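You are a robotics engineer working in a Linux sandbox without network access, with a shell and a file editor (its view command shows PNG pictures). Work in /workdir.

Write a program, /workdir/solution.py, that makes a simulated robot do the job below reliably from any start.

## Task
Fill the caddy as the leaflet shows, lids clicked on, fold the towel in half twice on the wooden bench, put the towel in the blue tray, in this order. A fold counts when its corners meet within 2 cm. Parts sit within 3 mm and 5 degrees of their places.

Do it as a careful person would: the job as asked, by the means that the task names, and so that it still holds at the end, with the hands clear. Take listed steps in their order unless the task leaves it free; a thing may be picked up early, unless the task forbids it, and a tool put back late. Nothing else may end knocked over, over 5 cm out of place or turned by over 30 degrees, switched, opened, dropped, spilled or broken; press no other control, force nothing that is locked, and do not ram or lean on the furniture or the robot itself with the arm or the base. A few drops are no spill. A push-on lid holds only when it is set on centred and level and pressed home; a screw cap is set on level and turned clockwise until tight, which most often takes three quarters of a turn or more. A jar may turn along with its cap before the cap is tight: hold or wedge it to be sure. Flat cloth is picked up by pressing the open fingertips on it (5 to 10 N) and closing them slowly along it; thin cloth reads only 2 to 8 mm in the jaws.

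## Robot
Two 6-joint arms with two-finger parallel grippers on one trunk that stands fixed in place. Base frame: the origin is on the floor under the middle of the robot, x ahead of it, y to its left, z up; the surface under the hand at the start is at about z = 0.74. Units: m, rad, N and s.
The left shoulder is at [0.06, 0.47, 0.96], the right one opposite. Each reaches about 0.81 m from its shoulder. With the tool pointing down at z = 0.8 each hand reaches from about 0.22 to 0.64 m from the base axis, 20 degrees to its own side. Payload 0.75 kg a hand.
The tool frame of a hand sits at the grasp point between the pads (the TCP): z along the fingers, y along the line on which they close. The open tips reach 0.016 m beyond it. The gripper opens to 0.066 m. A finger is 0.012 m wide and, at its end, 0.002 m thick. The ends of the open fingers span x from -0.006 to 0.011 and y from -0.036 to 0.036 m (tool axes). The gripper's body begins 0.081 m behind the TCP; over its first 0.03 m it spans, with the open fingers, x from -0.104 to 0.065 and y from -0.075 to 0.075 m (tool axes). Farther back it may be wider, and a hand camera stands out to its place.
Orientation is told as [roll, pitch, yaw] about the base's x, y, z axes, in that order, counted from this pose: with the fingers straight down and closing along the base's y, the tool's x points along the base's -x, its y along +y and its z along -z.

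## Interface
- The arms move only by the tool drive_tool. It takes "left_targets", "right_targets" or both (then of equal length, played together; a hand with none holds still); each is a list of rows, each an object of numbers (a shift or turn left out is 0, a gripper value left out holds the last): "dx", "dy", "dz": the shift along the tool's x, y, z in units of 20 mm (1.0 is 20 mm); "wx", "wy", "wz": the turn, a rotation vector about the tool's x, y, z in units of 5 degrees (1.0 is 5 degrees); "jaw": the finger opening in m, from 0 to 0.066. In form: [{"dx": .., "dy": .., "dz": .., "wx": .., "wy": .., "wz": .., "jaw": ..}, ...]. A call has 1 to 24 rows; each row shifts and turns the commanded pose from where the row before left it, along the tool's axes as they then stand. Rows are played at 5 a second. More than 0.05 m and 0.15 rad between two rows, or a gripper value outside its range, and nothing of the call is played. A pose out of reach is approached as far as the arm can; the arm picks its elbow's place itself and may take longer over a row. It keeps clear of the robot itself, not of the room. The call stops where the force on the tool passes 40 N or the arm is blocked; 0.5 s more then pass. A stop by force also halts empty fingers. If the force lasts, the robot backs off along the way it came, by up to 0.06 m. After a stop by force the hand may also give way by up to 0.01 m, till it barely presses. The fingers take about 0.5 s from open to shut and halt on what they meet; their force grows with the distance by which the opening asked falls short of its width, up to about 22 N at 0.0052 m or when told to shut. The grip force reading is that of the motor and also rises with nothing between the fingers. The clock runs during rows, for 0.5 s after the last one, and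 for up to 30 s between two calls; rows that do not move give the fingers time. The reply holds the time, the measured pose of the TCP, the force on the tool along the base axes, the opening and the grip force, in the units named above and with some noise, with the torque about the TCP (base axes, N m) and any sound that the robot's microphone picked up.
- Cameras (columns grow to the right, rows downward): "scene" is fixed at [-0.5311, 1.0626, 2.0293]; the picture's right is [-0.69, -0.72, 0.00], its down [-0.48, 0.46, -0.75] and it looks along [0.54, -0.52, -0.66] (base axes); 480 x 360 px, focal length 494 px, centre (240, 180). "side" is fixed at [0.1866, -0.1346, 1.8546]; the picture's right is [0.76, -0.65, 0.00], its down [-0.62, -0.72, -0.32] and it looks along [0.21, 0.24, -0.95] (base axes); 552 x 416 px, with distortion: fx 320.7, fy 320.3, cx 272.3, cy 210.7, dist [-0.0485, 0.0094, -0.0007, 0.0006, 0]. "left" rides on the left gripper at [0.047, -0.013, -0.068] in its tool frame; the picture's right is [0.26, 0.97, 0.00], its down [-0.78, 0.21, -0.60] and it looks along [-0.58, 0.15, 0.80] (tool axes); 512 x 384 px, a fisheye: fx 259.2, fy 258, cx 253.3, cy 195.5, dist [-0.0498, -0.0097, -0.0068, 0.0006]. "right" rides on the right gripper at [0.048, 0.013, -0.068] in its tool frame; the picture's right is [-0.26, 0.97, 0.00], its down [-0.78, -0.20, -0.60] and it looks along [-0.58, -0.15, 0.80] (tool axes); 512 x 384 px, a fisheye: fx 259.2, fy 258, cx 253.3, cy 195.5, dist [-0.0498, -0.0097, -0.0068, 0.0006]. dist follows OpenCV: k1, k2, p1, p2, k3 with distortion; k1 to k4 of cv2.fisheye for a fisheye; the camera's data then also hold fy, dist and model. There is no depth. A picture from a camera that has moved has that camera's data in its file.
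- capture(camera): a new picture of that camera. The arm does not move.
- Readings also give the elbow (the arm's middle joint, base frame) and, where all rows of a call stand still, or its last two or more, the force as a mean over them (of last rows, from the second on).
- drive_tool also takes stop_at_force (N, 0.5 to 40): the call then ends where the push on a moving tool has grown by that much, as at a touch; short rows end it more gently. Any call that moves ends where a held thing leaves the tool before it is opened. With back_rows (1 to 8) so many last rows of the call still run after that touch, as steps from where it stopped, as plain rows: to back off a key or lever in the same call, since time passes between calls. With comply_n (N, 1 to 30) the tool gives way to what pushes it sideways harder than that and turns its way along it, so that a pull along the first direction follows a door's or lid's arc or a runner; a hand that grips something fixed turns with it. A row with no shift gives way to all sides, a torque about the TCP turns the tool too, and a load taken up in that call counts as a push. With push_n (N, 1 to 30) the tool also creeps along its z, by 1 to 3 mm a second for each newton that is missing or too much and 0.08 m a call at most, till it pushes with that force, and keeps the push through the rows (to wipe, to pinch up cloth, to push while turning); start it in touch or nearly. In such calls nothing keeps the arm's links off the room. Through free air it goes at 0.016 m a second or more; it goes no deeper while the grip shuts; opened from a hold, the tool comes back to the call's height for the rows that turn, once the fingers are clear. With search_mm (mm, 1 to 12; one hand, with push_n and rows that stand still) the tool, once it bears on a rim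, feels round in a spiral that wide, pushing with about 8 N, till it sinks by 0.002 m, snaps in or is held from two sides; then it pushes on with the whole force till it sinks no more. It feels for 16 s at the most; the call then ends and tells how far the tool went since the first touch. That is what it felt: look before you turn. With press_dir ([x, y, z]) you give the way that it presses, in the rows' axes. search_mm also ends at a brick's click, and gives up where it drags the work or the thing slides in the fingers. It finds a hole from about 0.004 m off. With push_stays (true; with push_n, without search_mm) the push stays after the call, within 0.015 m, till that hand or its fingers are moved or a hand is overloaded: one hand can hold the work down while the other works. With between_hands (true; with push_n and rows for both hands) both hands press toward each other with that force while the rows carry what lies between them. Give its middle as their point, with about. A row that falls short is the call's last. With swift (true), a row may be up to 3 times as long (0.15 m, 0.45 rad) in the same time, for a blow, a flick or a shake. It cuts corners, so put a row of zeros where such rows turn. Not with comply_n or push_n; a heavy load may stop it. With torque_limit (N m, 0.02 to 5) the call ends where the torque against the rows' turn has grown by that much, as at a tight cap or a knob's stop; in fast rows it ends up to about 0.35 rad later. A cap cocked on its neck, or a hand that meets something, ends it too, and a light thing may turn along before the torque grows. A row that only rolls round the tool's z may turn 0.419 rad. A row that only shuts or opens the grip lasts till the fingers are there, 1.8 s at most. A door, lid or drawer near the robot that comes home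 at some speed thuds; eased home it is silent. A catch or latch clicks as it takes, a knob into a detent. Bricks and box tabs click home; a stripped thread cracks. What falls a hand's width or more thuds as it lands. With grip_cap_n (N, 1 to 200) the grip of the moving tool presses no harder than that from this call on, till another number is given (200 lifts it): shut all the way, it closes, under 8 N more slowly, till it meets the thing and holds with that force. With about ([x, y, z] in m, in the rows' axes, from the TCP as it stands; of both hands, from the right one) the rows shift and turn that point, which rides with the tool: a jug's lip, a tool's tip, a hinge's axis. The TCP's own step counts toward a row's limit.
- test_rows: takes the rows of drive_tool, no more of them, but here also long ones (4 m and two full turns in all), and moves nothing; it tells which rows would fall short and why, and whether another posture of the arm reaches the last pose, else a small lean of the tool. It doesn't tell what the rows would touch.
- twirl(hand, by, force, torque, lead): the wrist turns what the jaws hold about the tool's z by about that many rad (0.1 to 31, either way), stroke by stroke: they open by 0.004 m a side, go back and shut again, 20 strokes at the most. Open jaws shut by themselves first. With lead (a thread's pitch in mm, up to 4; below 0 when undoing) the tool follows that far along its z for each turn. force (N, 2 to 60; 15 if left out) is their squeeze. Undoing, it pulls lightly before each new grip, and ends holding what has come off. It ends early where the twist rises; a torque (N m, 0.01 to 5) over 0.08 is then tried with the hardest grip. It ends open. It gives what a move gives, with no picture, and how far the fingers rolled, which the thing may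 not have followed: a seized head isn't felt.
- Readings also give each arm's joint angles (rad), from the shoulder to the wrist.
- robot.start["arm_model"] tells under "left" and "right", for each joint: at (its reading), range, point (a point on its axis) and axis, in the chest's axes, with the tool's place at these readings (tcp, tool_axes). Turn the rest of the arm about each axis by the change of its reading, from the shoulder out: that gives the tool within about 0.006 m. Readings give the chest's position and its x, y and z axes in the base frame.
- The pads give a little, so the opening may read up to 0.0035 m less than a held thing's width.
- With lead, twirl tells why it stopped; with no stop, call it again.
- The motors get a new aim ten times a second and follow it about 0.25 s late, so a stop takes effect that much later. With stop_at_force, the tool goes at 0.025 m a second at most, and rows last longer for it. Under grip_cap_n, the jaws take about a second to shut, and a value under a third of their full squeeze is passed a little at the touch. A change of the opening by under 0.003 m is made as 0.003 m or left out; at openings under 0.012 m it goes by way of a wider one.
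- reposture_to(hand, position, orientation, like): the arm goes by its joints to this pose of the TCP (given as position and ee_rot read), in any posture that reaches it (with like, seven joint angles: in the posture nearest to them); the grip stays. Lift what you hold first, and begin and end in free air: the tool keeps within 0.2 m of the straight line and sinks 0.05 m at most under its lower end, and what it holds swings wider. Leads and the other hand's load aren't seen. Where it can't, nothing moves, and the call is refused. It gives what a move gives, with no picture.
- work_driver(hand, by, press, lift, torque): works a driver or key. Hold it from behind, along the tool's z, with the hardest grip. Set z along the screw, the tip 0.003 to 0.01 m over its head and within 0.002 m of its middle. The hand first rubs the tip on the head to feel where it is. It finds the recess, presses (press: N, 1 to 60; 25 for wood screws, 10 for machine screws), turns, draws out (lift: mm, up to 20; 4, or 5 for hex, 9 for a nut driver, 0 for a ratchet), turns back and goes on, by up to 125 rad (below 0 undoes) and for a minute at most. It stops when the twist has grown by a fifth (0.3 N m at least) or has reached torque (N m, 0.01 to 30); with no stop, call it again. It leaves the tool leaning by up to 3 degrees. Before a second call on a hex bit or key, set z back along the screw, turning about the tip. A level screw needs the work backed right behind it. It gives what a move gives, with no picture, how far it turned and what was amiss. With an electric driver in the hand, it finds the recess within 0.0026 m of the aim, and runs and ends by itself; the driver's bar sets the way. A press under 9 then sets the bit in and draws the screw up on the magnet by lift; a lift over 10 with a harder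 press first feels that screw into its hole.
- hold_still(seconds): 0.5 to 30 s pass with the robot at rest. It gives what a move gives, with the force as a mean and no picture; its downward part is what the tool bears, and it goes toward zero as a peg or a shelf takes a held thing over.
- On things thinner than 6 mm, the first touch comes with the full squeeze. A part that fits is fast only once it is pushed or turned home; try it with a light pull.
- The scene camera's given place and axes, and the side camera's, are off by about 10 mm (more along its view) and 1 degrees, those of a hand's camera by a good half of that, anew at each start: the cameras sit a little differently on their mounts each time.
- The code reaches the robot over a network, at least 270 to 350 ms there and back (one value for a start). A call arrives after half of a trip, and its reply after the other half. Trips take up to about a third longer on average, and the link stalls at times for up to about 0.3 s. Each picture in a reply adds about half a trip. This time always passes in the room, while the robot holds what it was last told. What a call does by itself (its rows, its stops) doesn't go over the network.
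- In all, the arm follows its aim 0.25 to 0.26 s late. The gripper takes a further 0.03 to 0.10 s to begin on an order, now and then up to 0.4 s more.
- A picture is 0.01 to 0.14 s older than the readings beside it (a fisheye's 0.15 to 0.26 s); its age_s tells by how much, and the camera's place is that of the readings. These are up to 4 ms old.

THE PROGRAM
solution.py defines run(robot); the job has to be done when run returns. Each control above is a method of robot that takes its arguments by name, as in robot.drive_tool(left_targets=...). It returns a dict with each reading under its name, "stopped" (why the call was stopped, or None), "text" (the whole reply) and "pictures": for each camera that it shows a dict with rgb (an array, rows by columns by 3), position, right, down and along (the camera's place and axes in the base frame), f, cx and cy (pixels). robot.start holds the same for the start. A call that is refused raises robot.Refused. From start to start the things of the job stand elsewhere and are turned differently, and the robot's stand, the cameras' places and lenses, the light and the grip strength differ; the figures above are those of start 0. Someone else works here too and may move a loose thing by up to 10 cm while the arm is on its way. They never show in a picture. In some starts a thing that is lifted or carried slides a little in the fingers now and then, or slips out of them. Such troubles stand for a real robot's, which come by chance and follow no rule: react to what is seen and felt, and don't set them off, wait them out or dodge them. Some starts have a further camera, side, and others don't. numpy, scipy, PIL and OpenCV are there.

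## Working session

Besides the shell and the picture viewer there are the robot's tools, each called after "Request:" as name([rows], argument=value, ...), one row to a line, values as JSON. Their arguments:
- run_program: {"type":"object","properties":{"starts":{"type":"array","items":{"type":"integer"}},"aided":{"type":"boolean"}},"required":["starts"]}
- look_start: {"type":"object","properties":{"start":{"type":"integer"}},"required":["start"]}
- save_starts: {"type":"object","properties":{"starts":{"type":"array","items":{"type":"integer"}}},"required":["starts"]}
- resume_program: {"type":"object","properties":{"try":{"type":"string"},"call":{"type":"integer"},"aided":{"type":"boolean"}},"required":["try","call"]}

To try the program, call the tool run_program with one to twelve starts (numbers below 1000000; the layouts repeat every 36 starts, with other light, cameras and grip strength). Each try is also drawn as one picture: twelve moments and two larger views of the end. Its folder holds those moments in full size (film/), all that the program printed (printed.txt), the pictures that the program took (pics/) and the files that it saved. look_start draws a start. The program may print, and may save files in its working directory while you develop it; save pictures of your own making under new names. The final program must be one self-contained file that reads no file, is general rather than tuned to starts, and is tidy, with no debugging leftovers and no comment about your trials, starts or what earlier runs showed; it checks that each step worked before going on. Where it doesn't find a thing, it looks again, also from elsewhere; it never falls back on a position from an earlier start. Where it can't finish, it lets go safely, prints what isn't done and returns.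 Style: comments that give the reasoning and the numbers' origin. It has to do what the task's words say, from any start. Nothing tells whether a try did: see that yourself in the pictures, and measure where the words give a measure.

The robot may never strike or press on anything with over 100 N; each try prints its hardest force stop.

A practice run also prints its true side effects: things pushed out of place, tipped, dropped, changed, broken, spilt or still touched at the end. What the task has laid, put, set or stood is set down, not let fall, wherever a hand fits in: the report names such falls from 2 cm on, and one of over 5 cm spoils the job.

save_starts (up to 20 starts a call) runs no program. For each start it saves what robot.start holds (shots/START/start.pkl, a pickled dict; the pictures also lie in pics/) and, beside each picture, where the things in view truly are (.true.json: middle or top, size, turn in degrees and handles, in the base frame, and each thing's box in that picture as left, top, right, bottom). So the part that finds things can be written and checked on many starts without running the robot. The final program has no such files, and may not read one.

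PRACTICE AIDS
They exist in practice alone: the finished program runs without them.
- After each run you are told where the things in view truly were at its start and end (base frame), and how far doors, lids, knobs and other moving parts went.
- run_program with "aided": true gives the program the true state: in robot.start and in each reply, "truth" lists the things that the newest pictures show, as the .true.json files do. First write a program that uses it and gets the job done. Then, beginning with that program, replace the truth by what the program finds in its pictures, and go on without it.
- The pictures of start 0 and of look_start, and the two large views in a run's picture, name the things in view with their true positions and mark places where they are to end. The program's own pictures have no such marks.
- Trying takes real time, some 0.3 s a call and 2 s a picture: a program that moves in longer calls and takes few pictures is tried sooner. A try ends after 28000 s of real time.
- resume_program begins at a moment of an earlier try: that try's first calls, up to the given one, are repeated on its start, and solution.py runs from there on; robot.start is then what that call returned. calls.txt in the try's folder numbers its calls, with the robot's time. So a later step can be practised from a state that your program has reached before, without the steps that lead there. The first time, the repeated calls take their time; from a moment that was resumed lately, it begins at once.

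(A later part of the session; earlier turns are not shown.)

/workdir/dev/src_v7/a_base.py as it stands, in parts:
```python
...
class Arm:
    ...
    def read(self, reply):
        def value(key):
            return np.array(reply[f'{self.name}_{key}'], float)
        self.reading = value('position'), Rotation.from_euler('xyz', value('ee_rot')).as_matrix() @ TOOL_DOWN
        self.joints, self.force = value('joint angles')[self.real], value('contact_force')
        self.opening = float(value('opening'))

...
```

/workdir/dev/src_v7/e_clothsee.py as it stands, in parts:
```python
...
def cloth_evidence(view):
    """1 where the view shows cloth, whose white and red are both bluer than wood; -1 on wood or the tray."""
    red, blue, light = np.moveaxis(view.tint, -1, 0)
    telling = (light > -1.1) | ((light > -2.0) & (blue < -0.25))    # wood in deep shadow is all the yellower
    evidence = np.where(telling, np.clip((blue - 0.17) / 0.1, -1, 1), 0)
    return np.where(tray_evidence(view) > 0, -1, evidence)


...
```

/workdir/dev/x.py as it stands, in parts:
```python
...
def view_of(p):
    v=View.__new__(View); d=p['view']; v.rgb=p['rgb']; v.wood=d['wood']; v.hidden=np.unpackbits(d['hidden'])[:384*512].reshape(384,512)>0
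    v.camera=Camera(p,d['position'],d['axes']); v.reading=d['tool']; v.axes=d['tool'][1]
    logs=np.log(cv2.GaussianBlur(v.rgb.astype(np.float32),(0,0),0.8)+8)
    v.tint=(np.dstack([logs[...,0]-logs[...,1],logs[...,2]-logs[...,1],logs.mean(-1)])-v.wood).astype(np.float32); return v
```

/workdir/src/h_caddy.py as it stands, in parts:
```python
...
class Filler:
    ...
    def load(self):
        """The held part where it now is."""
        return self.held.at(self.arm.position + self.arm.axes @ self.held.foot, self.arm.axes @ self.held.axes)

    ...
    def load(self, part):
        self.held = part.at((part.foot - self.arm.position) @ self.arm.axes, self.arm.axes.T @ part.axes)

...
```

```bash
cd /workdir; cat dev/sol_tw.py; echo ------; cat dev/gp.py; echo ------; cat dev/tr.py; echo -----; cat src/f_cloth.py
```

```text
exec(open('/workdir/dev/x.py').read())
def run(robot):
    sp=Spy(robot)
    try:
        exec(open('/workdir/dev/var.py').read(),globals())
        rig=Rig(sp); t=sp.thing('topping caddy')
        caddy=Caddy(at_height(t[0]['centre'],.74),about_z((t[0]['yaw']+90)*DEG))
        try:
            ends,tray=first_fold(rig,caddy)
            packet,true=second_fold(rig,draw_aside(rig,ends,tray))
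            put_in_tray(rig,packet,tray); print('DONE',true,sp.last['t'])
        except Trouble as e: print('STOP',e); log_towel(rig,'trouble')
    finally: sp.save()
------
import sys,re,glob,os,numpy as np
R=[]
for d in sorted(glob.glob('/workdir/runs/*')):
    name=d.split('/')[-1]
    if not int(sys.argv[1])<=int(name[:3])<=int(sys.argv[2]) or not os.path.exists(d+'/out.txt'): continue
    t=open(d+'/out.txt').read(); C={m[1]:(np.array(eval(m[2])),float(m[3])) for m in re.finditer(r'\] (.*) corners (\[\[.*\]\]) top (\S+)',t)}
    if 'in tray' not in C: continue
    sh=re.findall(r'(touch|shut) r p=\[(.*?)\] e=\[(.*?)\].*F=\[(.*?)\] jaw=(\S+)',t); v=lambda s:np.array(s.split(),float)
    a,b=C['fold 2'][0],C['in tray'][0]; r=((b-b[3])-(a-a[3]))[:3,:2]; m=a[:,:2].mean(0)
    br=re.search(r'bearing (\S+)',t)
    p0,p=v(sh[-2][1])*1000,v(sh[-1][1])*1000; j=float(re.findall(r'four jaw (\S+)',t)[-1])*1000; end=float(re.findall(r'scoop room \S+ \S+ (\S+)',t)[-1])*1000
    R.append((r[0,1],f"{name.replace('start','')} n{len(sh)//2} shift {r[0,1]:3d} {r[1,1]:3d} {r[2,1]:3d} x {r[0,0]-r[1,0]:3d} | hand {(p[:2]-m).round()} z {p0[2]-740:.0f} {p[2]-740:.0f} jaw {float(sh[-1][4])*1000:.1f} {j:.1f} top {C['fold 2'][1]*1000-740:.0f} c0-c3 {(a[0]-a[3])[:2]} c0-c1 {(a[0]-a[1])[:2]} br {br and br[1]} end {end:.0f} Fz {v(sh[-1][3])[2]:.0f} {(re.findall('VAR (.*)',t) or [''])[0]}"))
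for r in sorted(R): print(r[1])
------
import sys,re,glob,numpy as np
# transfer summary: change of c0,c1,c2 relative to c3 since fold 2
f=lambda v:','.join(str(int(round(x))) for x in v)
lo,hi=int(sys.argv[1]),int(sys.argv[2]) if len(sys.argv)>2 else 999
for d in sorted(glob.glob('/workdir/runs/*')):
    name=d.split('/')[-1]
    if not lo<=int(name[:3])<=hi: continue
    C={};top={};o=name.replace('start',''); ex=''
    for l in open(d+'/out.txt'):
        m=re.match(r'\[(\d+)\] (.*) corners (\[\[.*\]\]) top (\S+)',l)
        if m: C[m[2]]=np.array(eval(m[3])); top[m[2]]=float(m[4])*1000-740
        if re.search('VAR',l): o+=' '+l.strip()[4:]
        if re.search('STOP|out of reach',l): ex+=' !'+l.strip()[:60]
        if 'four jaw' in l: o+=' j%.1f'%(1000*float(l.split()[2]))
    rel=lambda t:(C[t]-C[t][3])[:3,:2]
    for t in('shut','held','up','across','in tray'):
        if t in C and 'fold 2' in C: r=rel(t)-rel('fold 2'); o+=f" |{t} "+(f(r[:2,1]) if t!='in tray' else ' '.join(f(v) for v in r)+f" top {top[t]:.0f} z {f(C[t][:,2]-745)}")
    print(o+ex[:150])
-----


# ---------------------------------------------------------------- handling cloth

AHEAD, LEFT = np.eye(3)[:2]


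def tips_at(point, axes):
    """The pose that has the fingertips at this point."""
    return point - axes[:, 2] * TIP, axes


def holding(arm, tips, axes):
    """The pose that has the fingertips at this point, leaned as little as the arm's reach allows."""
    return tips_at(tips, arm.leaned(tips + UP * TIP, axes))


def holds_cloth(*arms):
    return all(arm.opening > 0.0008 for arm in arms)    # a layer reads 1 mm


def carry_cloth(rig, paths):
    if not rig.play(paths):
        raise Trouble('an arm was stopped while it carried the towel')
    if not holds_cloth(*paths):
        raise Trouble('the towel slipped out of the fingers')


def release_cloth(rig, arms, opening=0.024, way=None):
    """Opens a little, so that the fingers don't spread the cloth, and draws them out along their length or that way."""
    rig.grip(arms, [opening] * 3)
    rig.play({arm: arm.path((arm.goal[0] + either(way, -arm.goal[1][:, 2]) * 0.06, None), step=0.012, rest=0)
              for arm in arms})


def pinch(rig, arms, pose, width, push):
    """Presses the open fingertips down with so many newtons and shuts them slowly.

    pose(arm, height, jaw) is the hand's pose with the tips that far over the bench and that far apart.
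    True if every hand has cloth after a short lift; else they let go.
    """
    def sink(height, step):
        return {arm: arm.path(pose(arm, height, width), step=step, jaw=width) for arm in arms}

    def row(arm, jaw, force):
        return *pose(arm, ground[arm], jaw), jaw, force

    ground = dict.fromkeys(arms, 0.0)
    if (rig.play(sink(0.02, 0.015)) and rig.play(sink(0.016, 0.01))
            and rig.play({arm: rows[:-1] + [row(arm, width, max(3.0, push / 2))] * 2 for arm, rows in sink(0, 0.005).items()},
                         free=False)):
        # The cloth's thickness and the height's error are now in the reading: push on from there.
        ground = {arm: arm.position[2] - arm.goal[0][2] for arm in arms}
        rig.play({arm: [row(arm, width, push)] for arm in arms}, free=False)
        if len(arms)==1: show(rig,arms[0],'touch'); log_towel(rig,'touch')  #D
        jaws = [*np.arange(width - 0.0035, 0, -0.0035), 0, 0, 0]    # smaller steps than 3 mm are left out
        for _ in range(3):      # cloth that shifts between the pads can stop the call
            if rig.play({arm: [row(arm, jaw, push) for jaw in jaws] for arm in arms}, free=False):
                break
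            jaws = [jaw for jaw in jaws if jaw < max(arm.opening for arm in arms)] + [0]
        if len(arms)==1: show(rig,arms[0],'shut'); log_towel(rig,'shut')  #D
        rig.play({arm: [row(arm, 0, push / 2)] + arm.path(pose(arm, ground[arm] + 0.02, 0), step=0.007) for arm in arms})
        print('pinched',[arm.opening for arm in arms])  #D
        if holds_cloth(*arms):
            return True
        rig.play({arm: arm.path(pose(arm, 0.008, 0), step=0.01) for arm in arms})
    release_cloth(rig, arms)
    return False
```

```bash
cd /workdir; python dev/gp.py 76 81; cat dev/res.py; cat dev/sol_tr.py; ls runs | tail -30
```

```text
081_2011 n1 shift -19  -1  -1 x  13 | hand [-100. -206.] z 23 18 jaw 2.7 2.0 top 27 c0-c3 [3 3] c0-c1 [ 2 -2] br -4.2 end -0 Fz 10 
076_245 n1 shift -16 -10  -8 x   4 | hand [-101. -203.] z 21 16 jaw 4.2 2.3 top 28 c0-c3 [0 6] c0-c1 [-1 -1] br -1.6 end 1 Fz 8 1
076_246 n1 shift -15  -7  -5 x   5 | hand [ -88. -211.] z 20 14 jaw 3.9 2.8 top 34 c0-c3 [-3  6] c0-c1 [-2  6] br -1.0 end 2 Fz 9 0
076_237 n1 shift -13 -12  -8 x   1 | hand [ -94. -213.] z 28 21 jaw 7.2 6.1 top 28 c0-c3 [1 0] c0-c1 [ 0 -3] br -0.5 end 6 Fz 7 1
076_240 n1 shift -12 -11  -7 x   0 | hand [ -86. -211.] z 28 24 jaw 4.6 3.0 top 28 c0-c3 [0 6] c0-c1 [1 0] br -1.0 end -1 Fz 9 0
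076_244 n1 shift -11 -10  -7 x   2 | hand [ -89. -207.] z 28 21 jaw 5.9 4.0 top 33 c0-c3 [4 0] c0-c1 [ 2 -3] br -1.6 end -3 Fz 10 0
081_2004 n1 shift -11 -12  -6 x   7 | hand [ -99. -206.] z 27 22 jaw 1.5 1.3 top 29 c0-c3 [1 6] c0-c1 [ 5 -5] br -3.6 end -4 Fz 12 
081_2013 n1 shift -11  -8  -3 x   1 | hand [ -89. -209.] z 27 22 jaw 3.2 3.0 top 28 c0-c3 [-2  7] c0-c1 [-3  3] br 0.0 end 2 Fz 8 
081_2008 n1 shift -10  -7  -5 x   0 | hand [ -89. -207.] z 28 23 jaw 4.2 3.8 top 32 c0-c3 [0 5] c0-c1 [-2  5] br -1.0 end -2 Fz 8 
081_2014 n1 shift -10  -7  -2 x   3 | hand [ -83. -212.] z 25 22 jaw 3.6 3.3 top 32 c0-c3 [-2  4] c0-c1 [ 3 -3] br 1.6 end -2 Fz 10 
076_239 n1 shift  -9  -4 -14 x  -5 | hand [ -88. -197.] z 23 18 jaw 1.5 1.5 top 43 c0-c3 [-2 16] c0-c1 [-1 13] br 0.5 end 2 Fz 9 1
081_2007 n1 shift  -8  -4  -1 x   1 | hand [ -93. -208.] z 24 18 jaw 7.4 4.9 top 40 c0-c3 [1 7] c0-c1 [0 2] br -1.0 end 1 Fz 8 
076_236 n1 shift  -7  -6  -1 x   1 | hand [ -94. -198.] z 19 17 jaw 3.2 3.0 top 31 c0-c3 [ 6 -1] c0-c1 [0 1] br 0.0 end 4 Fz 11 0
076_242 n1 shift  -3  -4   0 x   1 | hand [-106. -191.] z 24 19 jaw 5.9 3.5 top 41 c0-c3 [-4  5] c0-c1 [-4 -8] br -5.2 end -4 Fz 10 0
076_243 n1 shift  -2  -2   1 x  -1 | hand [ -97. -208.] z 24 19 jaw 4.6 3.3 top 30 c0-c3 [3 5] c0-c1 [ 4 -1] br -0.5 end 3 Fz 11 1
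081_2006 n1 shift  -1   2  -1 x   1 | hand [ -95. -207.] z 23 17 jaw 5.3 5.0 top 33 c0-c3 [ 4 10] c0-c1 [2 1] br -1.0 end -1 Fz 9 
076_235 n1 shift   1   1  -3 x  -1 | hand [ -90. -209.] z 32 25 jaw 5.9 3.3 top 44 c0-c3 [7 1] c0-c1 [0 3] br 2.1 end 3 Fz 10 1
081_2010 n1 shift   1   1   0 x  -1 | hand [ -93. -208.] z 21 17 jaw 3.6 3.3 top 31 c0-c3 [-5 10] c0-c1 [1 0] br -2.1 end -0 Fz 12 
076_238 n1 shift   2   2   0 x   0 | hand [-102. -209.] z 21 14 jaw 4.7 2.2 top 37 c0-c3 [6 4] c0-c1 [0 0] br -0.5 end 4 Fz 11 0
076_241 n1 shift   2   2   0 x  -1 | hand [ -91. -207.] z 23 20 jaw 3.3 2.6 top 44 c0-c3 [1 6] c0-c1 [ 3 -2] br 0.0 end 1 Fz 13 1
081_2005 n1 shift   2   2   0 x   0 | hand [ -99. -205.] z 24 18 jaw 5.4 4.8 top 37 c0-c3 [4 9] c0-c1 [-1  0] br -0.5 end -2 Fz 8 
081_2003 n1 shift   3   3   1 x   0 | hand [ -89. -206.] z 23 17 jaw 6.3 2.3 top 51 c0-c3 [-6  7] c0-c1 [-3  4] br 2.6 end -4 Fz 9 
081_2012 n1 shift   3   5   1 x   0 | hand [ -90. -217.] z 23 16 jaw 5.6 2.2 top 44 c0-c3 [-4  9] c0-c1 [-2  6] br 0.5 end 6 Fz 5 
081_2009 n1 shift   5   5   1 x  -2 | hand [ -87. -199.] z 22 18 jaw 3.8 3.2 top 32 c0-c3 [36  6] c0-c1 [-1  5] br -0.5 end 2 Fz 10 
# resumed experiments: rebuild the rig from the source run's log, pop a configuration
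import json
from types import SimpleNamespace as NS
def thaw(robot,tag='laid'):
    n=startno(); d=sorted(glob.glob(f'/workdir/runs/*_start{n}/log.pkl'))[0]; L=pickle.load(open(d,'rb'))
    k=[i for i,p in enumerate(L['pics']) if p['tag']==tag][0]; call=L['pics'][k]['call']+1
    sp=Spy(robot); rig=Rig(NS(start=L['start'])); rig.robot=sp
    for a in rig.arms:
        a.robot=sp
        for p in [p for p in L['pics'] if p['cam']==a.name and 'view' in p and p['tag'] in('low','hover','high')][-1:]:
            v=p['view']; pos,axes=v['tool']; a.mount=Camera(a.mount.lens,axes.T@(v['position']-pos),axes.T@v['axes']); a.wood=v['wood']
            a.read(p['reading']); a.read_camera(p)
            def res(x): a.wrist_error=x; return turn_of(a.axes@axes.T)
            a.wrist_error=least_squares(res,np.zeros(3)).x
        pos,ax=np.array(L['start'][a.name+'_position']),TOOL_DOWN
        a.read(robot.start); a.halt(); a.jaw=OPEN if a.opening>0.06 else a.opening
    sp.last=robot.start
    Q=json.load(open('/workdir/dev/queue.json')); cfg=Q.pop(0); json.dump(Q,open('/workdir/dev/queue.json','w')); print('VAR',json.dumps(cfg).replace('"','').replace(': ','=').replace(', ',','))
    T=[t for c in L['log'][:call] for t in c['reply'].get('truth') or []]
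    tr=[t for t in T if 'tray' in t['name']][-1]; C=np.array([t for t in T if t['name']=='towel'][-1]['own_corners'])
    return sp,rig,Patch(at_height(C[3]-np.r_[PACKET/2,0],BENCH_Z+0.002),0.0,PACKET),Patch(at_height(tr['centre'],TRAY_RIM),wrap(tr['yaw']*DEG,90*DEG),TRAY),cfg
exec(open('/workdir/dev/x.py').read()); exec(open('/workdir/dev/res.py').read())
def scoop_loop(rig, packet, point, tray, width):
    c=CFG; right=rig.right; ahead,across=packet.ways
    w,gap,depth=c['w']/1000,c['gap']/1000,c['d']/1000; point=point+ahead*c.get('fwd',0)/1000
    room = (point - tray.middle) @ tray.ways[1] - TRAY[1] / 2 - gap - 0.008
    top = np.clip((room - 0.014) / 0.001, 0, c['tilt']) * DEG
    def ax(t): return right.leaned(point + across * depth + UP * TIP, tool_axes(packet.bearing, t, packet.bearing + 90 * DEG), ahead)
    def pose(_, height, jaw):
        if 'h' in c:
            axes=ax(min(top,math.asin(min(1,c['h']/1000/max(jaw,1e-4)))))
            lower=point+across*(depth-jaw*(axes[:,1]@across))+UP*height
        else:
            axes=ax(top); lower = point + across * (depth - (gap + depth) * jaw / w) + UP * height
        return tips_at(lower + axes[:, 1] * jaw / 2, axes)
    rig.move(right, pose(right, 0.06, w), pose(right, 0.035, w), step=0.02, jaw=w, rest=2)
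    rig.robot.tag='hover'
    end = cloth_end(rig.look(right), point + UP * 0.008, -across, 0.0, 0.025)
    print('scoop room %.3f %.0f'%(room,top/DEG),end)
    if end is None: raise Trouble('unseen')
    point = point - across * end
    if not pinch(rig, [right], pose, w, c.get('push',2.0)): raise Trouble('missed')
    log_towel(rig,'held')
    return point + across * depth, top
def run(robot):
    global CFG
    sp,rig,packet,tray,CFG=thaw(robot)
    try: put_in_tray(rig,packet,tray)
    except Trouble as e: print('STOP',e); log_towel(rig,'in tray')
    finally: sp.save()
079_start1751
079_start1787
079_start1823
079_start1859
079_start1895
079_start1931
080_start310
080_start311
080_start312
080_start313
080_start314
080_start315
080_start316
080_start317
080_start318
080_start319
080_start320
080_start321
081_start2003
081_start2004
081_start2005
081_start2006
081_start2007
081_start2008
081_start2009
081_start2010
081_start2011
081_start2012
081_start2013
081_start2014
```

```bash
cd /workdir; cat dev/x.py | head -80; cat > dev/laid.py <<'E'
import sys,pickle,glob
exec(open('/workdir/dev/x.py').read())
for n in sys.argv[1:]:
    d=sorted(glob.glob(f'/workdir/runs/*_start{n}/log.pkl'))[0]; L=pickle.load(open(d,'rb'))
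    k=[i for i,p in enumerate(L['pics']) if p['tag']=='laid'][0]; call=L['pics'][k]['call']+1
    lines=open(d.replace('log.pkl','calls.txt')).read().split('\n')
    print(d,call); print('\n'.join(l[:110] for l in lines[call-3:call+3]))
E
python dev/laid.py 2011 245 2004
```

```text
# experiment harness: final modules plus logging
import sys,os,glob,pickle; sys.path[:0]=['/workdir/dev']
import numpy as np
np.set_printoptions(precision=4, suppress=True, linewidth=200)
for f in sorted(glob.glob('/workdir/src/[a-z]_*.py')): exec(compile(open(f).read(),f,'exec'),globals())
def startno(): return int(os.getcwd().split('start')[-1].split('_')[0])
class Spy:
    def __init__(s,robot):
        s.r=robot; s.start=robot.start; s.Refused=robot.Refused; s.log=[]; s.pics=[]; s.marks={}; s.last=robot.start; s.tag=''; s.truth=robot.start.get('truth')
        sys.stdout=open('out.txt','w',buffering=1)
    def __getattr__(s,name):
        def f(**kw):
            r=getattr(s.r,name)(**kw); s.log.append(dict(name=name,kw=kw,reply={k:v for k,v in r.items() if k!='pictures'})); s.truth=r.get('truth')
            if 'left_position' in r: s.last=r
            if name=='capture':
                p=dict(r['pictures'][kw['camera']]); p.update(cam=kw['camera'],tag=s.tag,truth=r.get('truth'),reading={k:v for k,v in s.last.items() if k not in('pictures','truth','text')},call=len(s.log)); s.pics.append(p)
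            if r.get('stopped'): print(f'[{len(s.log)}] STOPPED',r['stopped'])
            for l in r['text'].split('\n'):
                if 'heard' in l or 'short' in l: print(f'[{len(s.log)}]',l[:200])
            return r
        return f
    def save(s): pickle.dump(dict(start=s.start,log=s.log,pics=s.pics,marks=s.marks),open('log.pkl','wb'))
    def thing(s,name): return [t for t in s.truth or [] if t['name']==name]
def show(rig,arm,tag=''):
    print(f"[{len(rig.robot.log)}] t={rig.robot.last['t']} {tag} {arm.name[0]} p={arm.position} e={((arm.position-arm.goal[0])*1000).round(1)} eR={np.degrees(turn_of(arm.axes@arm.goal[1].T)).round(1)} F={arm.force} jaw={arm.opening}")
def log_towel(rig,tag,cam='scene'):
    sp=rig.robot; sp.tag=tag; t=sp.thing('towel')
    if not t and sp.truth is not None: sp.capture(camera=cam); t=sp.thing('towel')
    if hasattr(sp,'marks'): sp.marks[tag]=len(sp.log)
    if not t: print(tag,'towel not seen'); return
    t=t[0]; C=np.array(t['own_corners']); d=lambda i,j:int(1000*np.linalg.norm(C[i]-C[j]))
    print(f'[{len(sp.log)}]',tag,'corners',(C*1000).round().astype(int).tolist(),'top',t['top_z'],'open',t['lies_open'],'d01',d(0,1),'d23',d(2,3),'d03',d(0,3),'d12',d(1,2),{k:v for k,v in t.items() if k not in('name','centre','corners','own_corners','top_z','lies_open','box')} or ''); return C
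def snap(rig,tag,*arms):
    C=log_towel(rig,tag)
    for a in arms: rig.look(a)
    return C
def tell(rig,tag,s,q,T=None):
    T=[t for t in (T or rig.robot.truth or []) if s.name in t['name'] and 'centre' in t]; txt=''
    if T:
        h=getattr(s,'height',0.03 if s.name=='caddy' else 0.265); c=s.world(UP*h/2); t=min(T,key=lambda t:np.linalg.norm(t['centre']-c))
        txt=f"err {((c-t['centre'])*1000).round(1)} true {t['centre']} tilt {t.get('tilt')}"+''.join(f' {k}={v}' for k,v in t.items() if k not in('name','centre','size','yaw','tilt','foot_top_z','box'))
    print(f'[{len(rig.robot.log)}] {tag} {s.name} q={q:.2f} tilt={np.degrees(s.axes[:2,2]).round(1)}',txt)
_look=Rig.look
def _spylook(rig,arm):
    v=_look(rig,arm); P=getattr(rig.robot,'pics',None)
    if isinstance(P,list) and P: P[-1]['view']=dict(wood=v.wood,position=v.camera.position,axes=v.camera.axes,hidden=np.packbits(v.hidden),tool=(v.reading[0],v.axes))
    return v
Rig.look=_spylook
def view_of(p):
    v=View.__new__(View); d=p['view']; v.rgb=p['rgb']; v.wood=d['wood']; v.hidden=np.unpackbits(d['hidden'])[:384*512].reshape(384,512)>0
    v.camera=Camera(p,d['position'],d['axes']); v.reading=d['tool']; v.axes=d['tool'][1]
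    logs=np.log(cv2.GaussianBlur(v.rgb.astype(np.float32),(0,0),0.8)+8)
    v.tint=(np.dstack([logs[...,0]-logs[...,1],logs[...,2]-logs[...,1],logs.mean(-1)])-v.wood).astype(np.float32); return v
/workdir/runs/081_start2011/log.pkl 49
47 104.1 s drive_tool
48 104.4 s capture
49 106.9 s drive_tool
50 111.1 s drive_tool
51 111.4 s capture
52 115.0 s drive_tool
/workdir/runs/076_start245/log.pkl 56
54 103.5 s drive_tool
55 103.8 s capture
56 106.6 s drive_tool
57 111.0 s drive_tool
58 111.3 s capture
59 114.7 s drive_tool
/workdir/runs/081_start2004/log.pkl 49
47 101.7 s drive_tool
48 102.1 s capture
49 104.7 s drive_tool
50 109.1 s drive_tool
51 109.4 s capture
52 113.0 s drive_tool
```

```bash
cd /workdir; cp dev/sol_tr.py solution.py; cat > dev/queue.json <<'E'
[{"w":36,"gap":10,"d":17,"tilt":30},{"w":36,"gap":15,"d":18,"tilt":30},{"w":30,"gap":10,"d":20,"tilt":30},{"w":36,"gap":8,"d":26,"tilt":30}]
E
```

```text
(no output)
```

Request:
resume_program(try="081_start2011", call=49, aided=true)

```text
start 2011: the program ran to its end; ended at 120 s after 6 calls; force stops 0; side effects: none; picture: runs/082_start2011/film.png
truly, at the start (base frame, m): topping caddy middle [0.263, 0.376, 0.755], turned -95.0 degrees; syrup bottle middle [0.584, 0.522, 0.799], turned 75.0 degrees; oil bottle middle [0.377, 0.464, 0.799], turned 179.0 degrees; sugar shaker middle [0.473, 0.466, 0.772], turned 30.0 degrees; cocoa shaker middle [0.563, 0.317, 0.772], turned -162.0 degrees; bottle lid middle [0.586, 0.448, 0.757], turned -111.0 degrees; bottle lid middle [0.298, 0.492, 0.757], turned -167.0 degrees; shaker lid middle [0.439, 0.352, 0.747], turned 37.0 degrees; shaker lid middle [0.449, 0.566, 0.747], turned -106.0 degrees; towel middle [0.389, 0.047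, 0.741], its own corners [[0.224, -0.187, 0.741], [0.542, -0.189, 0.741], [0.547, 0.272, 0.741], [0.23, 0.275, 0.743]], 100% lying open; wooden bench top [0.51, 0.05, 0.74], turned -90.0 degrees; blue tray top [0.365, -0.315, 0.745], turned -90.0 degrees; blue tray middle [0.365, -0.315, 0.755], turned -90.0 degrees
truly, at the end (base frame, m): topping caddy middle [0.263, 0.376, 0.755], turned -95.0 degrees; syrup bottle middle [0.584, 0.522, 0.799], turned 75.0 degrees; oil bottle middle [0.377, 0.464, 0.799], turned 179.0 degrees; sugar shaker middle [0.473, 0.466, 0.772], turned 30.0 degrees; cocoa shaker middle [0.563, 0.317, 0.772], turned -162.0 degrees; bottle lid middle [0.586, 0.448, 0.757], turned -111.0 degrees; bottle lid middle [0.298, 0.492, 0.757], turned -167.0 degrees; shaker lid middle [0.439, 0.352, 0.747], turned 37.0 degrees; shaker lid middle [0.449, 0.566, 0.747], turned -106.0 degrees; towel middle [0.374, -0.011, 0.745], its own corners [[0.459, 0.09, 0.745], [0.457, 0.092, 0.744], [0.46, 0.092, 0.743], [0.456, 0.087, 0.741]], 26% lying open; wooden bench top [0.51, 0.05, 0.74], turned -90.0 degrees; blue tray top [0.365, -0.315, 0.745], turned -90.0 degrees; blue tray middle [0.365, -0.315, 0.755], turned -90.0 degrees; topping set leaflet middle [0.723, 0.117, 0.873], turned -90.0 degrees
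```

Request:
resume_program(try="081_start2011", call=49, aided=true)

```text
start 2011: the program ran to its end; ended at 137 s after 15 calls; force stops 0; side effects: none; picture: runs/083_start2011/film.png
truly, at the start (base frame, m): topping caddy middle [0.263, 0.376, 0.755], turned -95.0 degrees; syrup bottle middle [0.584, 0.522, 0.799], turned 75.0 degrees; oil bottle middle [0.377, 0.464, 0.799], turned 179.0 degrees; sugar shaker middle [0.473, 0.466, 0.772], turned 30.0 degrees; cocoa shaker middle [0.563, 0.317, 0.772], turned -162.0 degrees; bottle lid middle [0.586, 0.448, 0.757], turned -111.0 degrees; bottle lid middle [0.298, 0.492, 0.757], turned -167.0 degrees; shaker lid middle [0.439, 0.352, 0.747], turned 37.0 degrees; shaker lid middle [0.449, 0.566, 0.747], turned -106.0 degrees; towel middle [0.389, 0.047, 0.741], its own corners [[0.224, -0.187, 0.741], [0.542, -0.189, 0.741], [0.547, 0.272, 0.741], [0.23, 0.275, 0.743]], 100% lying open; wooden bench top [0.51, 0.05, 0.74], turned -90.0 degrees; blue tray top [0.365, -0.315, 0.745], turned -90.0 degrees; blue tray middle [0.365, -0.315, 0.755], turned -90.0 degrees
truly, at the end (base frame, m): topping caddy middle [0.263, 0.376, 0.755], turned -95.0 degrees; syrup bottle middle [0.584, 0.522, 0.799], turned 75.0 degrees; oil bottle middle [0.377, 0.464, 0.799], turned 179.0 degrees; sugar shaker middle [0.473, 0.466, 0.772], turned 30.0 degrees; cocoa shaker middle [0.563, 0.317, 0.772], turned -162.0 degrees; bottle lid middle [0.586, 0.448, 0.757], turned -111.0 degrees; bottle lid middle [0.298, 0.492, 0.757], turned -167.0 degrees; shaker lid middle [0.439, 0.352, 0.747], turned 37.0 degrees; shaker lid middle [0.449, 0.566, 0.747], turned -106.0 degrees; towel middle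 [0.374, -0.008, 0.745], its own corners [[0.46, 0.092, 0.745], [0.457, 0.094, 0.744], [0.46, 0.094, 0.743], [0.456, 0.089, 0.741]], 26% lying open; wooden bench top [0.51, 0.05, 0.74], turned -90.0 degrees; blue tray top [0.365, -0.315, 0.745], turned -90.0 degrees; blue tray middle [0.365, -0.315, 0.755], turned -90.0 degrees; topping set leaflet middle [0.723, 0.117, 0.873], turned -90.0 degrees
```

Request:
resume_program(try="081_start2011", call=49, aided=true)

```text
start 2011: the program ran to its end; ended at 120 s after 6 calls; force stops 0; side effects: none; picture: runs/084_start2011/film.png
truly, at the start (base frame, m): topping caddy middle [0.263, 0.376, 0.755], turned -95.0 degrees; syrup bottle middle [0.584, 0.522, 0.799], turned 75.0 degrees; oil bottle middle [0.377, 0.464, 0.799], turned 179.0 degrees; sugar shaker middle [0.473, 0.466, 0.772], turned 30.0 degrees; cocoa shaker middle [0.563, 0.317, 0.772], turned -162.0 degrees; bottle lid middle [0.586, 0.448, 0.757], turned -111.0 degrees; bottle lid middle [0.298, 0.492, 0.757], turned -167.0 degrees; shaker lid middle [0.439, 0.352, 0.747], turned 37.0 degrees; shaker lid middle [0.449, 0.566, 0.747], turned -106.0 degrees; towel middle [0.389, 0.047, 0.741], its own corners [[0.224, -0.187, 0.741], [0.542, -0.189, 0.741], [0.547, 0.272, 0.741], [0.23, 0.275, 0.743]], 100% lying open; wooden bench top [0.51, 0.05, 0.74], turned -90.0 degrees; blue tray top [0.365, -0.315, 0.745], turned -90.0 degrees; blue tray middle [0.365, -0.315, 0.755], turned -90.0 degrees
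truly, at the end (base frame, m): topping caddy middle [0.263, 0.376, 0.755], turned -95.0 degrees; syrup bottle middle [0.584, 0.522, 0.799], turned 75.0 degrees; oil bottle middle [0.377, 0.464, 0.799], turned 179.0 degrees; sugar shaker middle [0.473, 0.466, 0.772], turned 30.0 degrees; cocoa shaker middle [0.563, 0.317, 0.772], turned -162.0 degrees; bottle lid middle [0.586, 0.448, 0.757], turned -111.0 degrees; bottle lid middle [0.298, 0.492, 0.757], turned -167.0 degrees; shaker lid middle [0.439, 0.352, 0.747], turned 37.0 degrees; shaker lid middle [0.449, 0.566, 0.747], turned -106.0 degrees; towel middle [0.374, -0.011, 0.745], its own corners [[0.459, 0.09, 0.745], [0.457, 0.092, 0.744], [0.46, 0.092, 0.743], [0.456, 0.087, 0.741]], 26% lying open; wooden bench top [0.51, 0.05, 0.74], turned -90.0 degrees; blue tray top [0.365, -0.315, 0.745], turned -90.0 degrees; blue tray middle [0.365, -0.315, 0.755], turned -90.0 degrees; topping set leaflet middle [0.723, 0.117, 0.873], turned -90.0 degrees
```

Request:
resume_program(try="081_start2011", call=49, aided=true)

```text
start 2011: the program ran to its end; ended at 120 s after 6 calls; force stops 0; side effects: none; picture: runs/085_start2011/film.png
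truly, at the start (base frame, m): topping caddy middle [0.263, 0.376, 0.755], turned -95.0 degrees; syrup bottle middle [0.584, 0.522, 0.799], turned 75.0 degrees; oil bottle middle [0.377, 0.464, 0.799], turned 179.0 degrees; sugar shaker middle [0.473, 0.466, 0.772], turned 30.0 degrees; cocoa shaker middle [0.563, 0.317, 0.772], turned -162.0 degrees; bottle lid middle [0.586, 0.448, 0.757], turned -111.0 degrees; bottle lid middle [0.298, 0.492, 0.757], turned -167.0 degrees; shaker lid middle [0.439, 0.352, 0.747], turned 37.0 degrees; shaker lid middle [0.449, 0.566, 0.747], turned -106.0 degrees; towel middle [0.389, 0.047, 0.741], its own corners [[0.224, -0.187, 0.741], [0.542, -0.189, 0.741], [0.547, 0.272, 0.741], [0.23, 0.275, 0.743]], 100% lying open; wooden bench top [0.51, 0.05, 0.74], turned -90.0 degrees; blue tray top [0.365, -0.315, 0.745], turned -90.0 degrees; blue tray middle [0.365, -0.315, 0.755], turned -90.0 degrees
truly, at the end (base frame, m): topping caddy middle [0.263, 0.376, 0.755], turned -95.0 degrees; syrup bottle middle [0.584, 0.522, 0.799], turned 75.0 degrees; oil bottle middle [0.377, 0.464, 0.799], turned 179.0 degrees; sugar shaker middle [0.473, 0.466, 0.772], turned 30.0 degrees; cocoa shaker middle [0.563, 0.317, 0.772], turned -162.0 degrees; bottle lid middle [0.586, 0.448, 0.757], turned -111.0 degrees; bottle lid middle [0.298, 0.492, 0.757], turned -167.0 degrees; shaker lid middle [0.439, 0.352, 0.747], turned 37.0 degrees; shaker lid middle [0.449, 0.566, 0.747], turned -106.0 degrees; towel middle [0.374, -0.011, 0.745], its own corners [[0.459, 0.09, 0.745], [0.457, 0.092, 0.744], [0.46, 0.092, 0.743], [0.456, 0.087, 0.741]], 26% lying open; wooden bench top [0.51, 0.05, 0.74], turned -90.0 degrees; blue tray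 top [0.365, -0.315, 0.745], turned -90.0 degrees; blue tray middle [0.365, -0.315, 0.755], turned -90.0 degrees; topping set leaflet middle [0.723, 0.117, 0.873], turned -90.0 degrees
```

```bash
cd /workdir; python dev/tr.py 82
```

```text
082_2011 {w=36,gap=10,d=17,tilt=30} |in tray 0,0 0,0 0,0 top 27 z 0,-1,-2,-4 !STOP unseen
083_2011 {w=36,gap=15,d=18,tilt=30} |shut 0,0 |in tray 1,0 0,0 0,0 top 26 z 0,-1,-2,-4 !STOP missed
084_2011 {w=30,gap=10,d=20,tilt=30} |in tray 0,0 0,0 0,0 top 27 z 0,-1,-2,-4 !STOP unseen
085_2011 {w=36,gap=8,d=26,tilt=30} |in tray 0,0 0,0 0,0 top 27 z 0,-1,-2,-4 !STOP unseen
```

```bash
cd /workdir; cut -c1-250 runs/082_start2011/out.txt; echo; cut -c1-250 runs/083_start2011/out.txt; echo; tail -22 runs/081_start2011/out.txt | cut -c1-250; ls runs/082_start2011/pics; cat src/e_clothsee.py
```

```text
VAR {w=36,gap=10,d=17,tilt=30}
[4] fold 2 corners [[459, 90, 745], [457, 92, 744], [460, 92, 743], [456, 87, 741]] top 0.767 open 0.26 d01 3 d23 6 d03 5 d12 3 
scoop room 0.069 30 None
STOP unseen
[6] in tray corners [[459, 90, 745], [457, 92, 744], [460, 92, 743], [456, 87, 741]] top 0.767 open 0.26 d01 3 d23 6 d03 5 d12 3 

VAR {w=36,gap=15,d=18,tilt=30}
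[4] fold 2 corners [[459, 90, 745], [457, 92, 744], [460, 92, 743], [456, 87, 741]] top 0.767 open 0.26 d01 3 d23 6 d03 5 d12 3 
scoop room 0.064 30 -0.0004999999999999792
[10] t=126.0 touch r p=[ 0.3538 -0.1322  0.7633] e=[ 0.1  0.5 -0.1] eR=[0.2 0.2 0. ] F=[-2.1 -2.  -2.1] jaw=0.0359
[10] touch corners [[459, 90, 745], [457, 92, 744], [460, 92, 743], [456, 87, 741]] top 0.767 open 0.26 d01 3 d23 6 d03 5 d12 3 
[11] t=129.5 shut r p=[ 0.3583 -0.1142  0.7555] e=[2.8 1.1 1.1] eR=[ 0.   0.2 -0.6] F=[-4.7 -6.9  6.2] jaw=0.0
[11] shut corners [[460, 92, 745], [457, 94, 744], [460, 94, 743], [456, 89, 741]] top 0.768 open 0.26 d01 3 d23 6 d03 6 d12 3 
pinched [0.0]
STOP missed
[15] in tray corners [[460, 92, 745], [457, 94, 744], [460, 94, 743], [456, 89, 741]] top 0.766 open 0.26 d01 3 d23 6 d03 6 d12 3 

seen (array([-2., -3.]), array([-4.,  7.])) [ 0. -2.]
[42] p5 corners [[480, 72, 743], [479, 75, 742], [460, 92, 743], [456, 87, 741]] top 0.788 open 0.28 d01 3 d23 6 d03 28 d12 25 
seen (array([-0., -3.]), array([-6.,  5.])) [ 6. -3.]
[44] p6 corners [[457, 90, 746], [457, 92, 744], [460, 92, 743], [456, 87, 741]] top 0.782 open 0.26 d01 2 d23 6 d03 5 d12 3 
[44] t=98.9  r p=[0.3195 0.0646 0.7824] e=[-0.2 -0.7 -0. ] eR=[-0.2 -0.2 -0. ] F=[ -4.6 -13.2   2.4] jaw=0.0023
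[45] p7 corners [[459, 90, 745], [457, 92, 744], [460, 92, 743], [456, 87, 741]] top 0.77 open 0.26 d01 3 d23 6 d03 5 d12 3 
[45] t=100.6  r p=[0.3188 0.0657 0.7703] e=[-0.9  0.4  0.9] eR=[-0.3  0.2 -0.2] F=[ -4.8 -11.4   2.9] jaw=0.0023
seen outer [-1. -2.] True
[53] fold 2 corners [[459, 90, 745], [457, 92, 744], [460, 92, 743], [456, 87, 741]] top 0.767 open 0.26 d01 3 d23 6 d03 5 d12 3 
scoop room 0.065 30 -0.0004999999999999792
[59] t=125.4 touch r p=[ 0.353  -0.1265  0.7632] e=[ 1.1  0.6 -0.2] eR=[ 0.2  0.2 -0.2] F=[ 0.   0.8 -2.4] jaw=0.0359
[59] touch corners [[459, 90, 745], [457, 92, 744], [460, 92, 743], [456, 87, 741]] top 0.767 open 0.26 d01 3 d23 6 d03 5 d12 3 
[60] t=128.9 shut r p=[ 0.3576 -0.1154  0.7583] e=[4.6 0.1 3.9] eR=[ 0.6 -0.4 -0.8] F=[-3.6 -5.9 10.4] jaw=0.0027
[60] shut corners [[460, 85, 747], [457, 91, 744], [460, 91, 743], [456, 86, 741]] top 0.768 open 0.26 d01 7 d23 6 d03 7 d12 3 
pinched [0.002]
four jaw 0.002
[61] held corners [[460, 83, 747], [457, 90, 744], [461, 90, 743], [456, 85, 741]] top 0.772 open 0.26 d01 8 d23 7 d03 7 d12 4 
end -0.1241800000000001
[63] across corners [[419, -244, 752], [405, -224, 749], [409, -225, 748], [408, -228, 746]] top 0.8 open 0.26 d01 24 d23 3 d03 20 d12 4 
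[68] in tray corners [[420, -245, 752], [405, -225, 749], [410, -225, 748], [408, -229, 746]] top 0.802 open 0.23 d01 25 d23 4 d03 20 d12 5 
in tray 0.7532608695652173 0.0
DONE True 148.4
068_right.json
068_right.png
070_right.json
070_right.png
073_right.json
073_right.png


# ---------------------------------------------------------------- seeing the towel and the tray

TOWEL = np.array([0.32, 0.46])      # spread out, along x and y
TRAY = np.array([0.286, 0.216])     # outside of its rim
TRAY_RIM, TRAY_FLOOR = 0.77, 0.745


class Patch:
    """A level rectangle: its middle, the bearing of its first side, and its size."""

    def __init__(self, middle, bearing, size):
        self.middle, self.bearing, self.size = middle, bearing, np.array(size)
        self.ways = np.array([along(bearing), along(bearing + 90 * DEG)])

    def grid(self, step):
        first, second = (np.arange(-round(side / step / 2), round(side / step / 2) + 1) * step for side in self.size)
        return self.middle + first[:, None, None] * self.ways[0] + second[:, None] * self.ways[1]

    def holds(self, points, margin):
        return (np.abs((points - self.middle) @ self.ways.T) < self.size / 2 + margin).all(-1)


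def tray_evidence(view):
    """1 where the view shows the tray's blue, -1 elsewhere. Overexposed, it still has 0.7 and the towel 0.5 at most."""
    red, blue, _ = np.moveaxis(view.tint, -1, 0)
    return np.where((blue - red > 0.68) & (blue > 0.48), 1.0, -1.0)


def cloth_evidence(view):
    """1 where the view shows cloth, whose white and red are both bluer than wood; -1 on wood or the tray."""
    red, blue, light = np.moveaxis(view.tint, -1, 0)
    telling = (light > -1.1) | ((light > -2.0) & (blue < -0.25))    # wood in deep shadow is all the yellower
    evidence = np.where(telling, np.clip((blue - 0.17) / 0.1, -1, 1), 0)
    return np.where(tray_evidence(view) > 0, -1, evidence)


def tray_or_cloth_evidence(view):
    return np.maximum(tray_evidence(view), cloth_evidence(view))


def find_patch(views, evidence, guess, slack, swing):
    """The rectangle near the guess that is best filled with the evidence and best framed by its lack."""
    step, frame = 0.003, 5
    images = [evidence(view) for view in views]
    inner = tuple(np.round(guess.size[::-1] / step).astype(int) // 2 * 2 + 1)
    outer = tuple(side + 2 * frame for side in inner)
    best = None
    for bearing in guess.bearing + np.arange(-swing, swing + 1e-6, 1.5 * DEG):
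        points = Patch(guess.middle, bearing, guess.size + 2 * (slack + frame * step)).grid(step)
        votes = np.clip(sum(view.at(points, image) for view, image in zip(views, images)), -1, 1)
        inside, whole = (cv2.boxFilter(votes, -1, box, normalize=False, borderType=cv2.BORDER_CONSTANT)
                         for box in (inner, outer))
        filled = inside / np.prod(inner)
        score = filled - 0.5 * (whole - inside) / (np.prod(outer) - np.prod(inner))
        cell = np.unravel_index(np.argmax(score), score.shape)
        if best is None or score[cell] > best[0]:
            best = score[cell], filled[cell], Patch(points[cell], bearing, guess.size)
    return best[2] if best[1] > 0.45 else None


def cloth_end(view, point, way, expected, slack=0.035):
    """How far the cloth reaches from the point along that way; None unless its edge shows against the ground."""
    reach = np.arange(expected - slack, expected + slack, 0.001)
    points = point + reach[:, None, None] * way + np.linspace(-0.012, 0.012, 9)[:, None] * np.cross(UP, way)
    profile = view.at(points, cloth_evidence(view)).mean(1)
    drop = np.convolve(profile, np.repeat([-1, 1], 8) / 16, 'valid')     # over 8 mm on either side
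    if drop.max() < 0.6:
        return None
    return reach[np.argmax(drop) + 8] - 0.0005


def halfway(view, point, way, length):
    """The point moved along that way to halfway between the cloth's two edges; None if neither shows."""
    ahead, behind = (cloth_end(view, point, sign * way, length / 2) for sign in (1, -1))
    shifts = [sign * (end - length / 2) for sign, end in ((1, ahead), (-1, behind)) if end is not None]
    return point + way * np.mean(shifts) if shifts else None


def same_spot(far_view, point, near_view):
    """Where the near view shows the bit of cloth that the far view shows at this point, by its checks.

    The checks repeat every 40 mm, so the search stays within 16 mm.
    """
    span, size = 16, 0.11
    pattern = []
    for view, side in ((far_view, size), (near_view, size + span / 500)):
        points = Patch(point, 0.0, (side, side)).grid(0.001)
        cloth = view.at(points, cloth_evidence(view)) > 0.5
        if cloth.mean() < 0.15:
            return None
        red = np.minimum(view.at(points, view.tint[..., 0]), 0.35)
        pattern.append(np.where(cloth, red - red[cloth].mean(), 0).astype(np.float32))
    match = cv2.matchTemplate(pattern[1], pattern[0], cv2.TM_CCORR_NORMED)
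    cell = np.array(np.unravel_index(np.argmax(match), match.shape))
    same_spot.debug = match.max(), cell - span  #D
    if match.max() < 0.25 or np.abs(cell - span).max() == span:
        return None
    return point + np.r_[cell - span, 0] / 1000


def cloth_corner(view, guess, bearing, slack, covered=None):
    """The cloth's corner near the guess that points between this bearing and its left; None if none shows.

    Cloth within the patch covered doesn't count, as it may belong to a layer below.
    """
    inner, outer = 22, 10   # mm of cloth within the corner and of wood round it
    points = Patch(at_height(guess, BENCH_Z + 0.002), bearing, [2 * (slack + inner / 1000)] * 2).grid(0.001)
    votes = view.at(points, cloth_evidence(view))
    if covered is not None:
        votes = np.where(covered.holds(points, 0.004), np.minimum(votes, 0), votes)
    beyond = np.mgrid[-inner:inner + 1, -inner:inner + 1].max(0)
    inside, ring = beyond <= 0, (beyond > 0) & (beyond <= outer)
    kernel = (inside / inside.sum() - ring / ring.sum()) / 2
    score = cv2.matchTemplate(votes.astype(np.float32), kernel.astype(np.float32), cv2.TM_CCORR)
    row, column = np.unravel_index(np.argmax(score), score.shape)
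    cloth_corner.q = score.max()  #D
    return points[row + inner, column + inner] if score.max() > 0.6 else None     # a straight edge scores 0.55


def lies_in(view, tray):
    """Whether the view shows a folded towel's worth of cloth in the tray, and next to none round it."""
    points = Patch(tray.middle, tray.bearing, tray.size + 0.08).grid(0.002)
    cloth = view.at(points, cloth_evidence(view)) > 0.5
    inside = tray.holds(points, 0.012)      # what stands up against a wall shows beyond it
    print('in tray',cloth[inside].sum()*0.002**2/(TOWEL.prod()/4),cloth[~inside].sum()/cloth[inside].sum())  #D
    return cloth[inside].sum() * 0.002 ** 2 > 0.6 * TOWEL.prod() / 4 and cloth[~inside].sum() < 0.1 * cloth[inside].sum()
```

```bash
cd /workdir; python - <<'E'
exec(open('/workdir/dev/x.py').read())
import sys
ims=[]
for d in ['081_start2011','082_start2011','083_start2011']:
    L=pickle.load(open(f'runs/{d}/log.pkl','rb'))
    p=[p for p in L['pics'] if p['tag']=='hover'][-1]; v=view_of(p)
    ev=cloth_evidence(v); im=p['rgb'].copy()
    e=((ev+1)*127).astype(np.uint8); e=np.dstack([e]*3); e[v.hidden]=(255,0,0)
    ims.append(np.vstack([im,e])); print(v.wood, v.camera.position)
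cv2.imwrite('view/s.png',np.hstack(ims)[...,::-1])
E
```

```text
[ 0.1528 -0.3233  5.1859] [ 0.2968 -0.156   0.8592]
[ 0.1537 -0.3248  5.2251] [ 0.2985 -0.1465  0.8606]
[ 0.1556 -0.3316  5.1791] [ 0.3006 -0.1515  0.8606]
```

View /workdir/view/s.png

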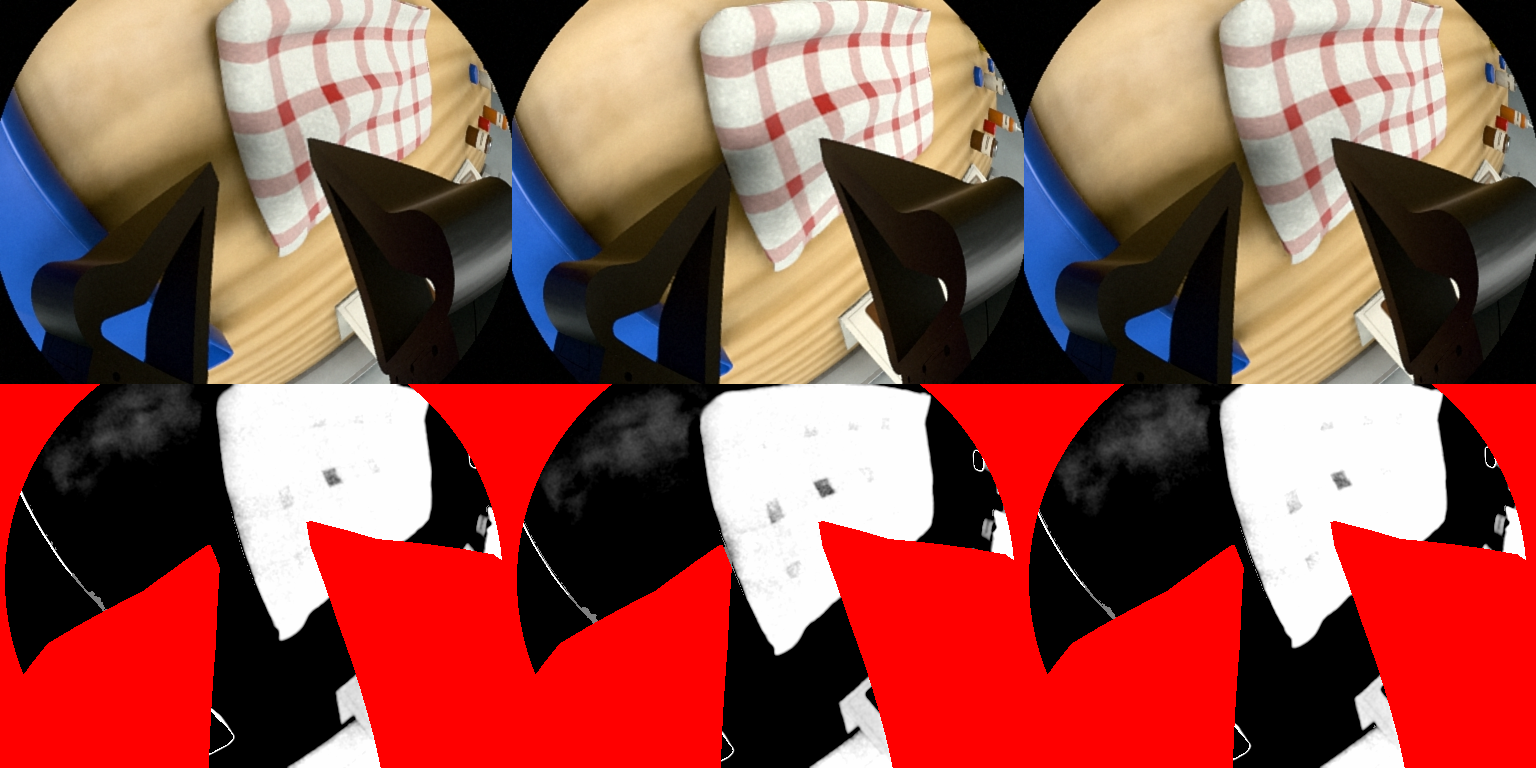

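```bash
cd /workdir; ls runs | cut -c1-3 | uniq -c | tail -32 | tr '\n' ' '; echo; python dev/gp.py 50 75 2>&1 | cut -c1-170
```

```text
      4 054       1 055       1 056       1 057       1 058       6 059       2 060       2 061       8 062       9 063      12 064      12 065      12 066       1 067       1 068       1 069       1 070       1 071       1 072      12 073      12 074      12 075      12 076       8 077       6 078       6 079      12 080      12 081       1 082       1 083       1 084       1 085 
Traceback (most recent call last):
  File "/workdir/dev/gp.py", line 11, in <module>
    p0,p=v(sh[-2][1])*1000,v(sh[-1][1])*1000; j=float(re.findall(r'four jaw (\S+)',t)[-1])*1000; end=float(re.findall(r'scoop room \S+ \S+ (\S+)',t)[-1])*1000
                                                                                                           ~~~~~~~~~~~~~~~~~~~~~~~~~~~~~~~~~~~~~~~~~^^^^
IndexError: list index out of range
```

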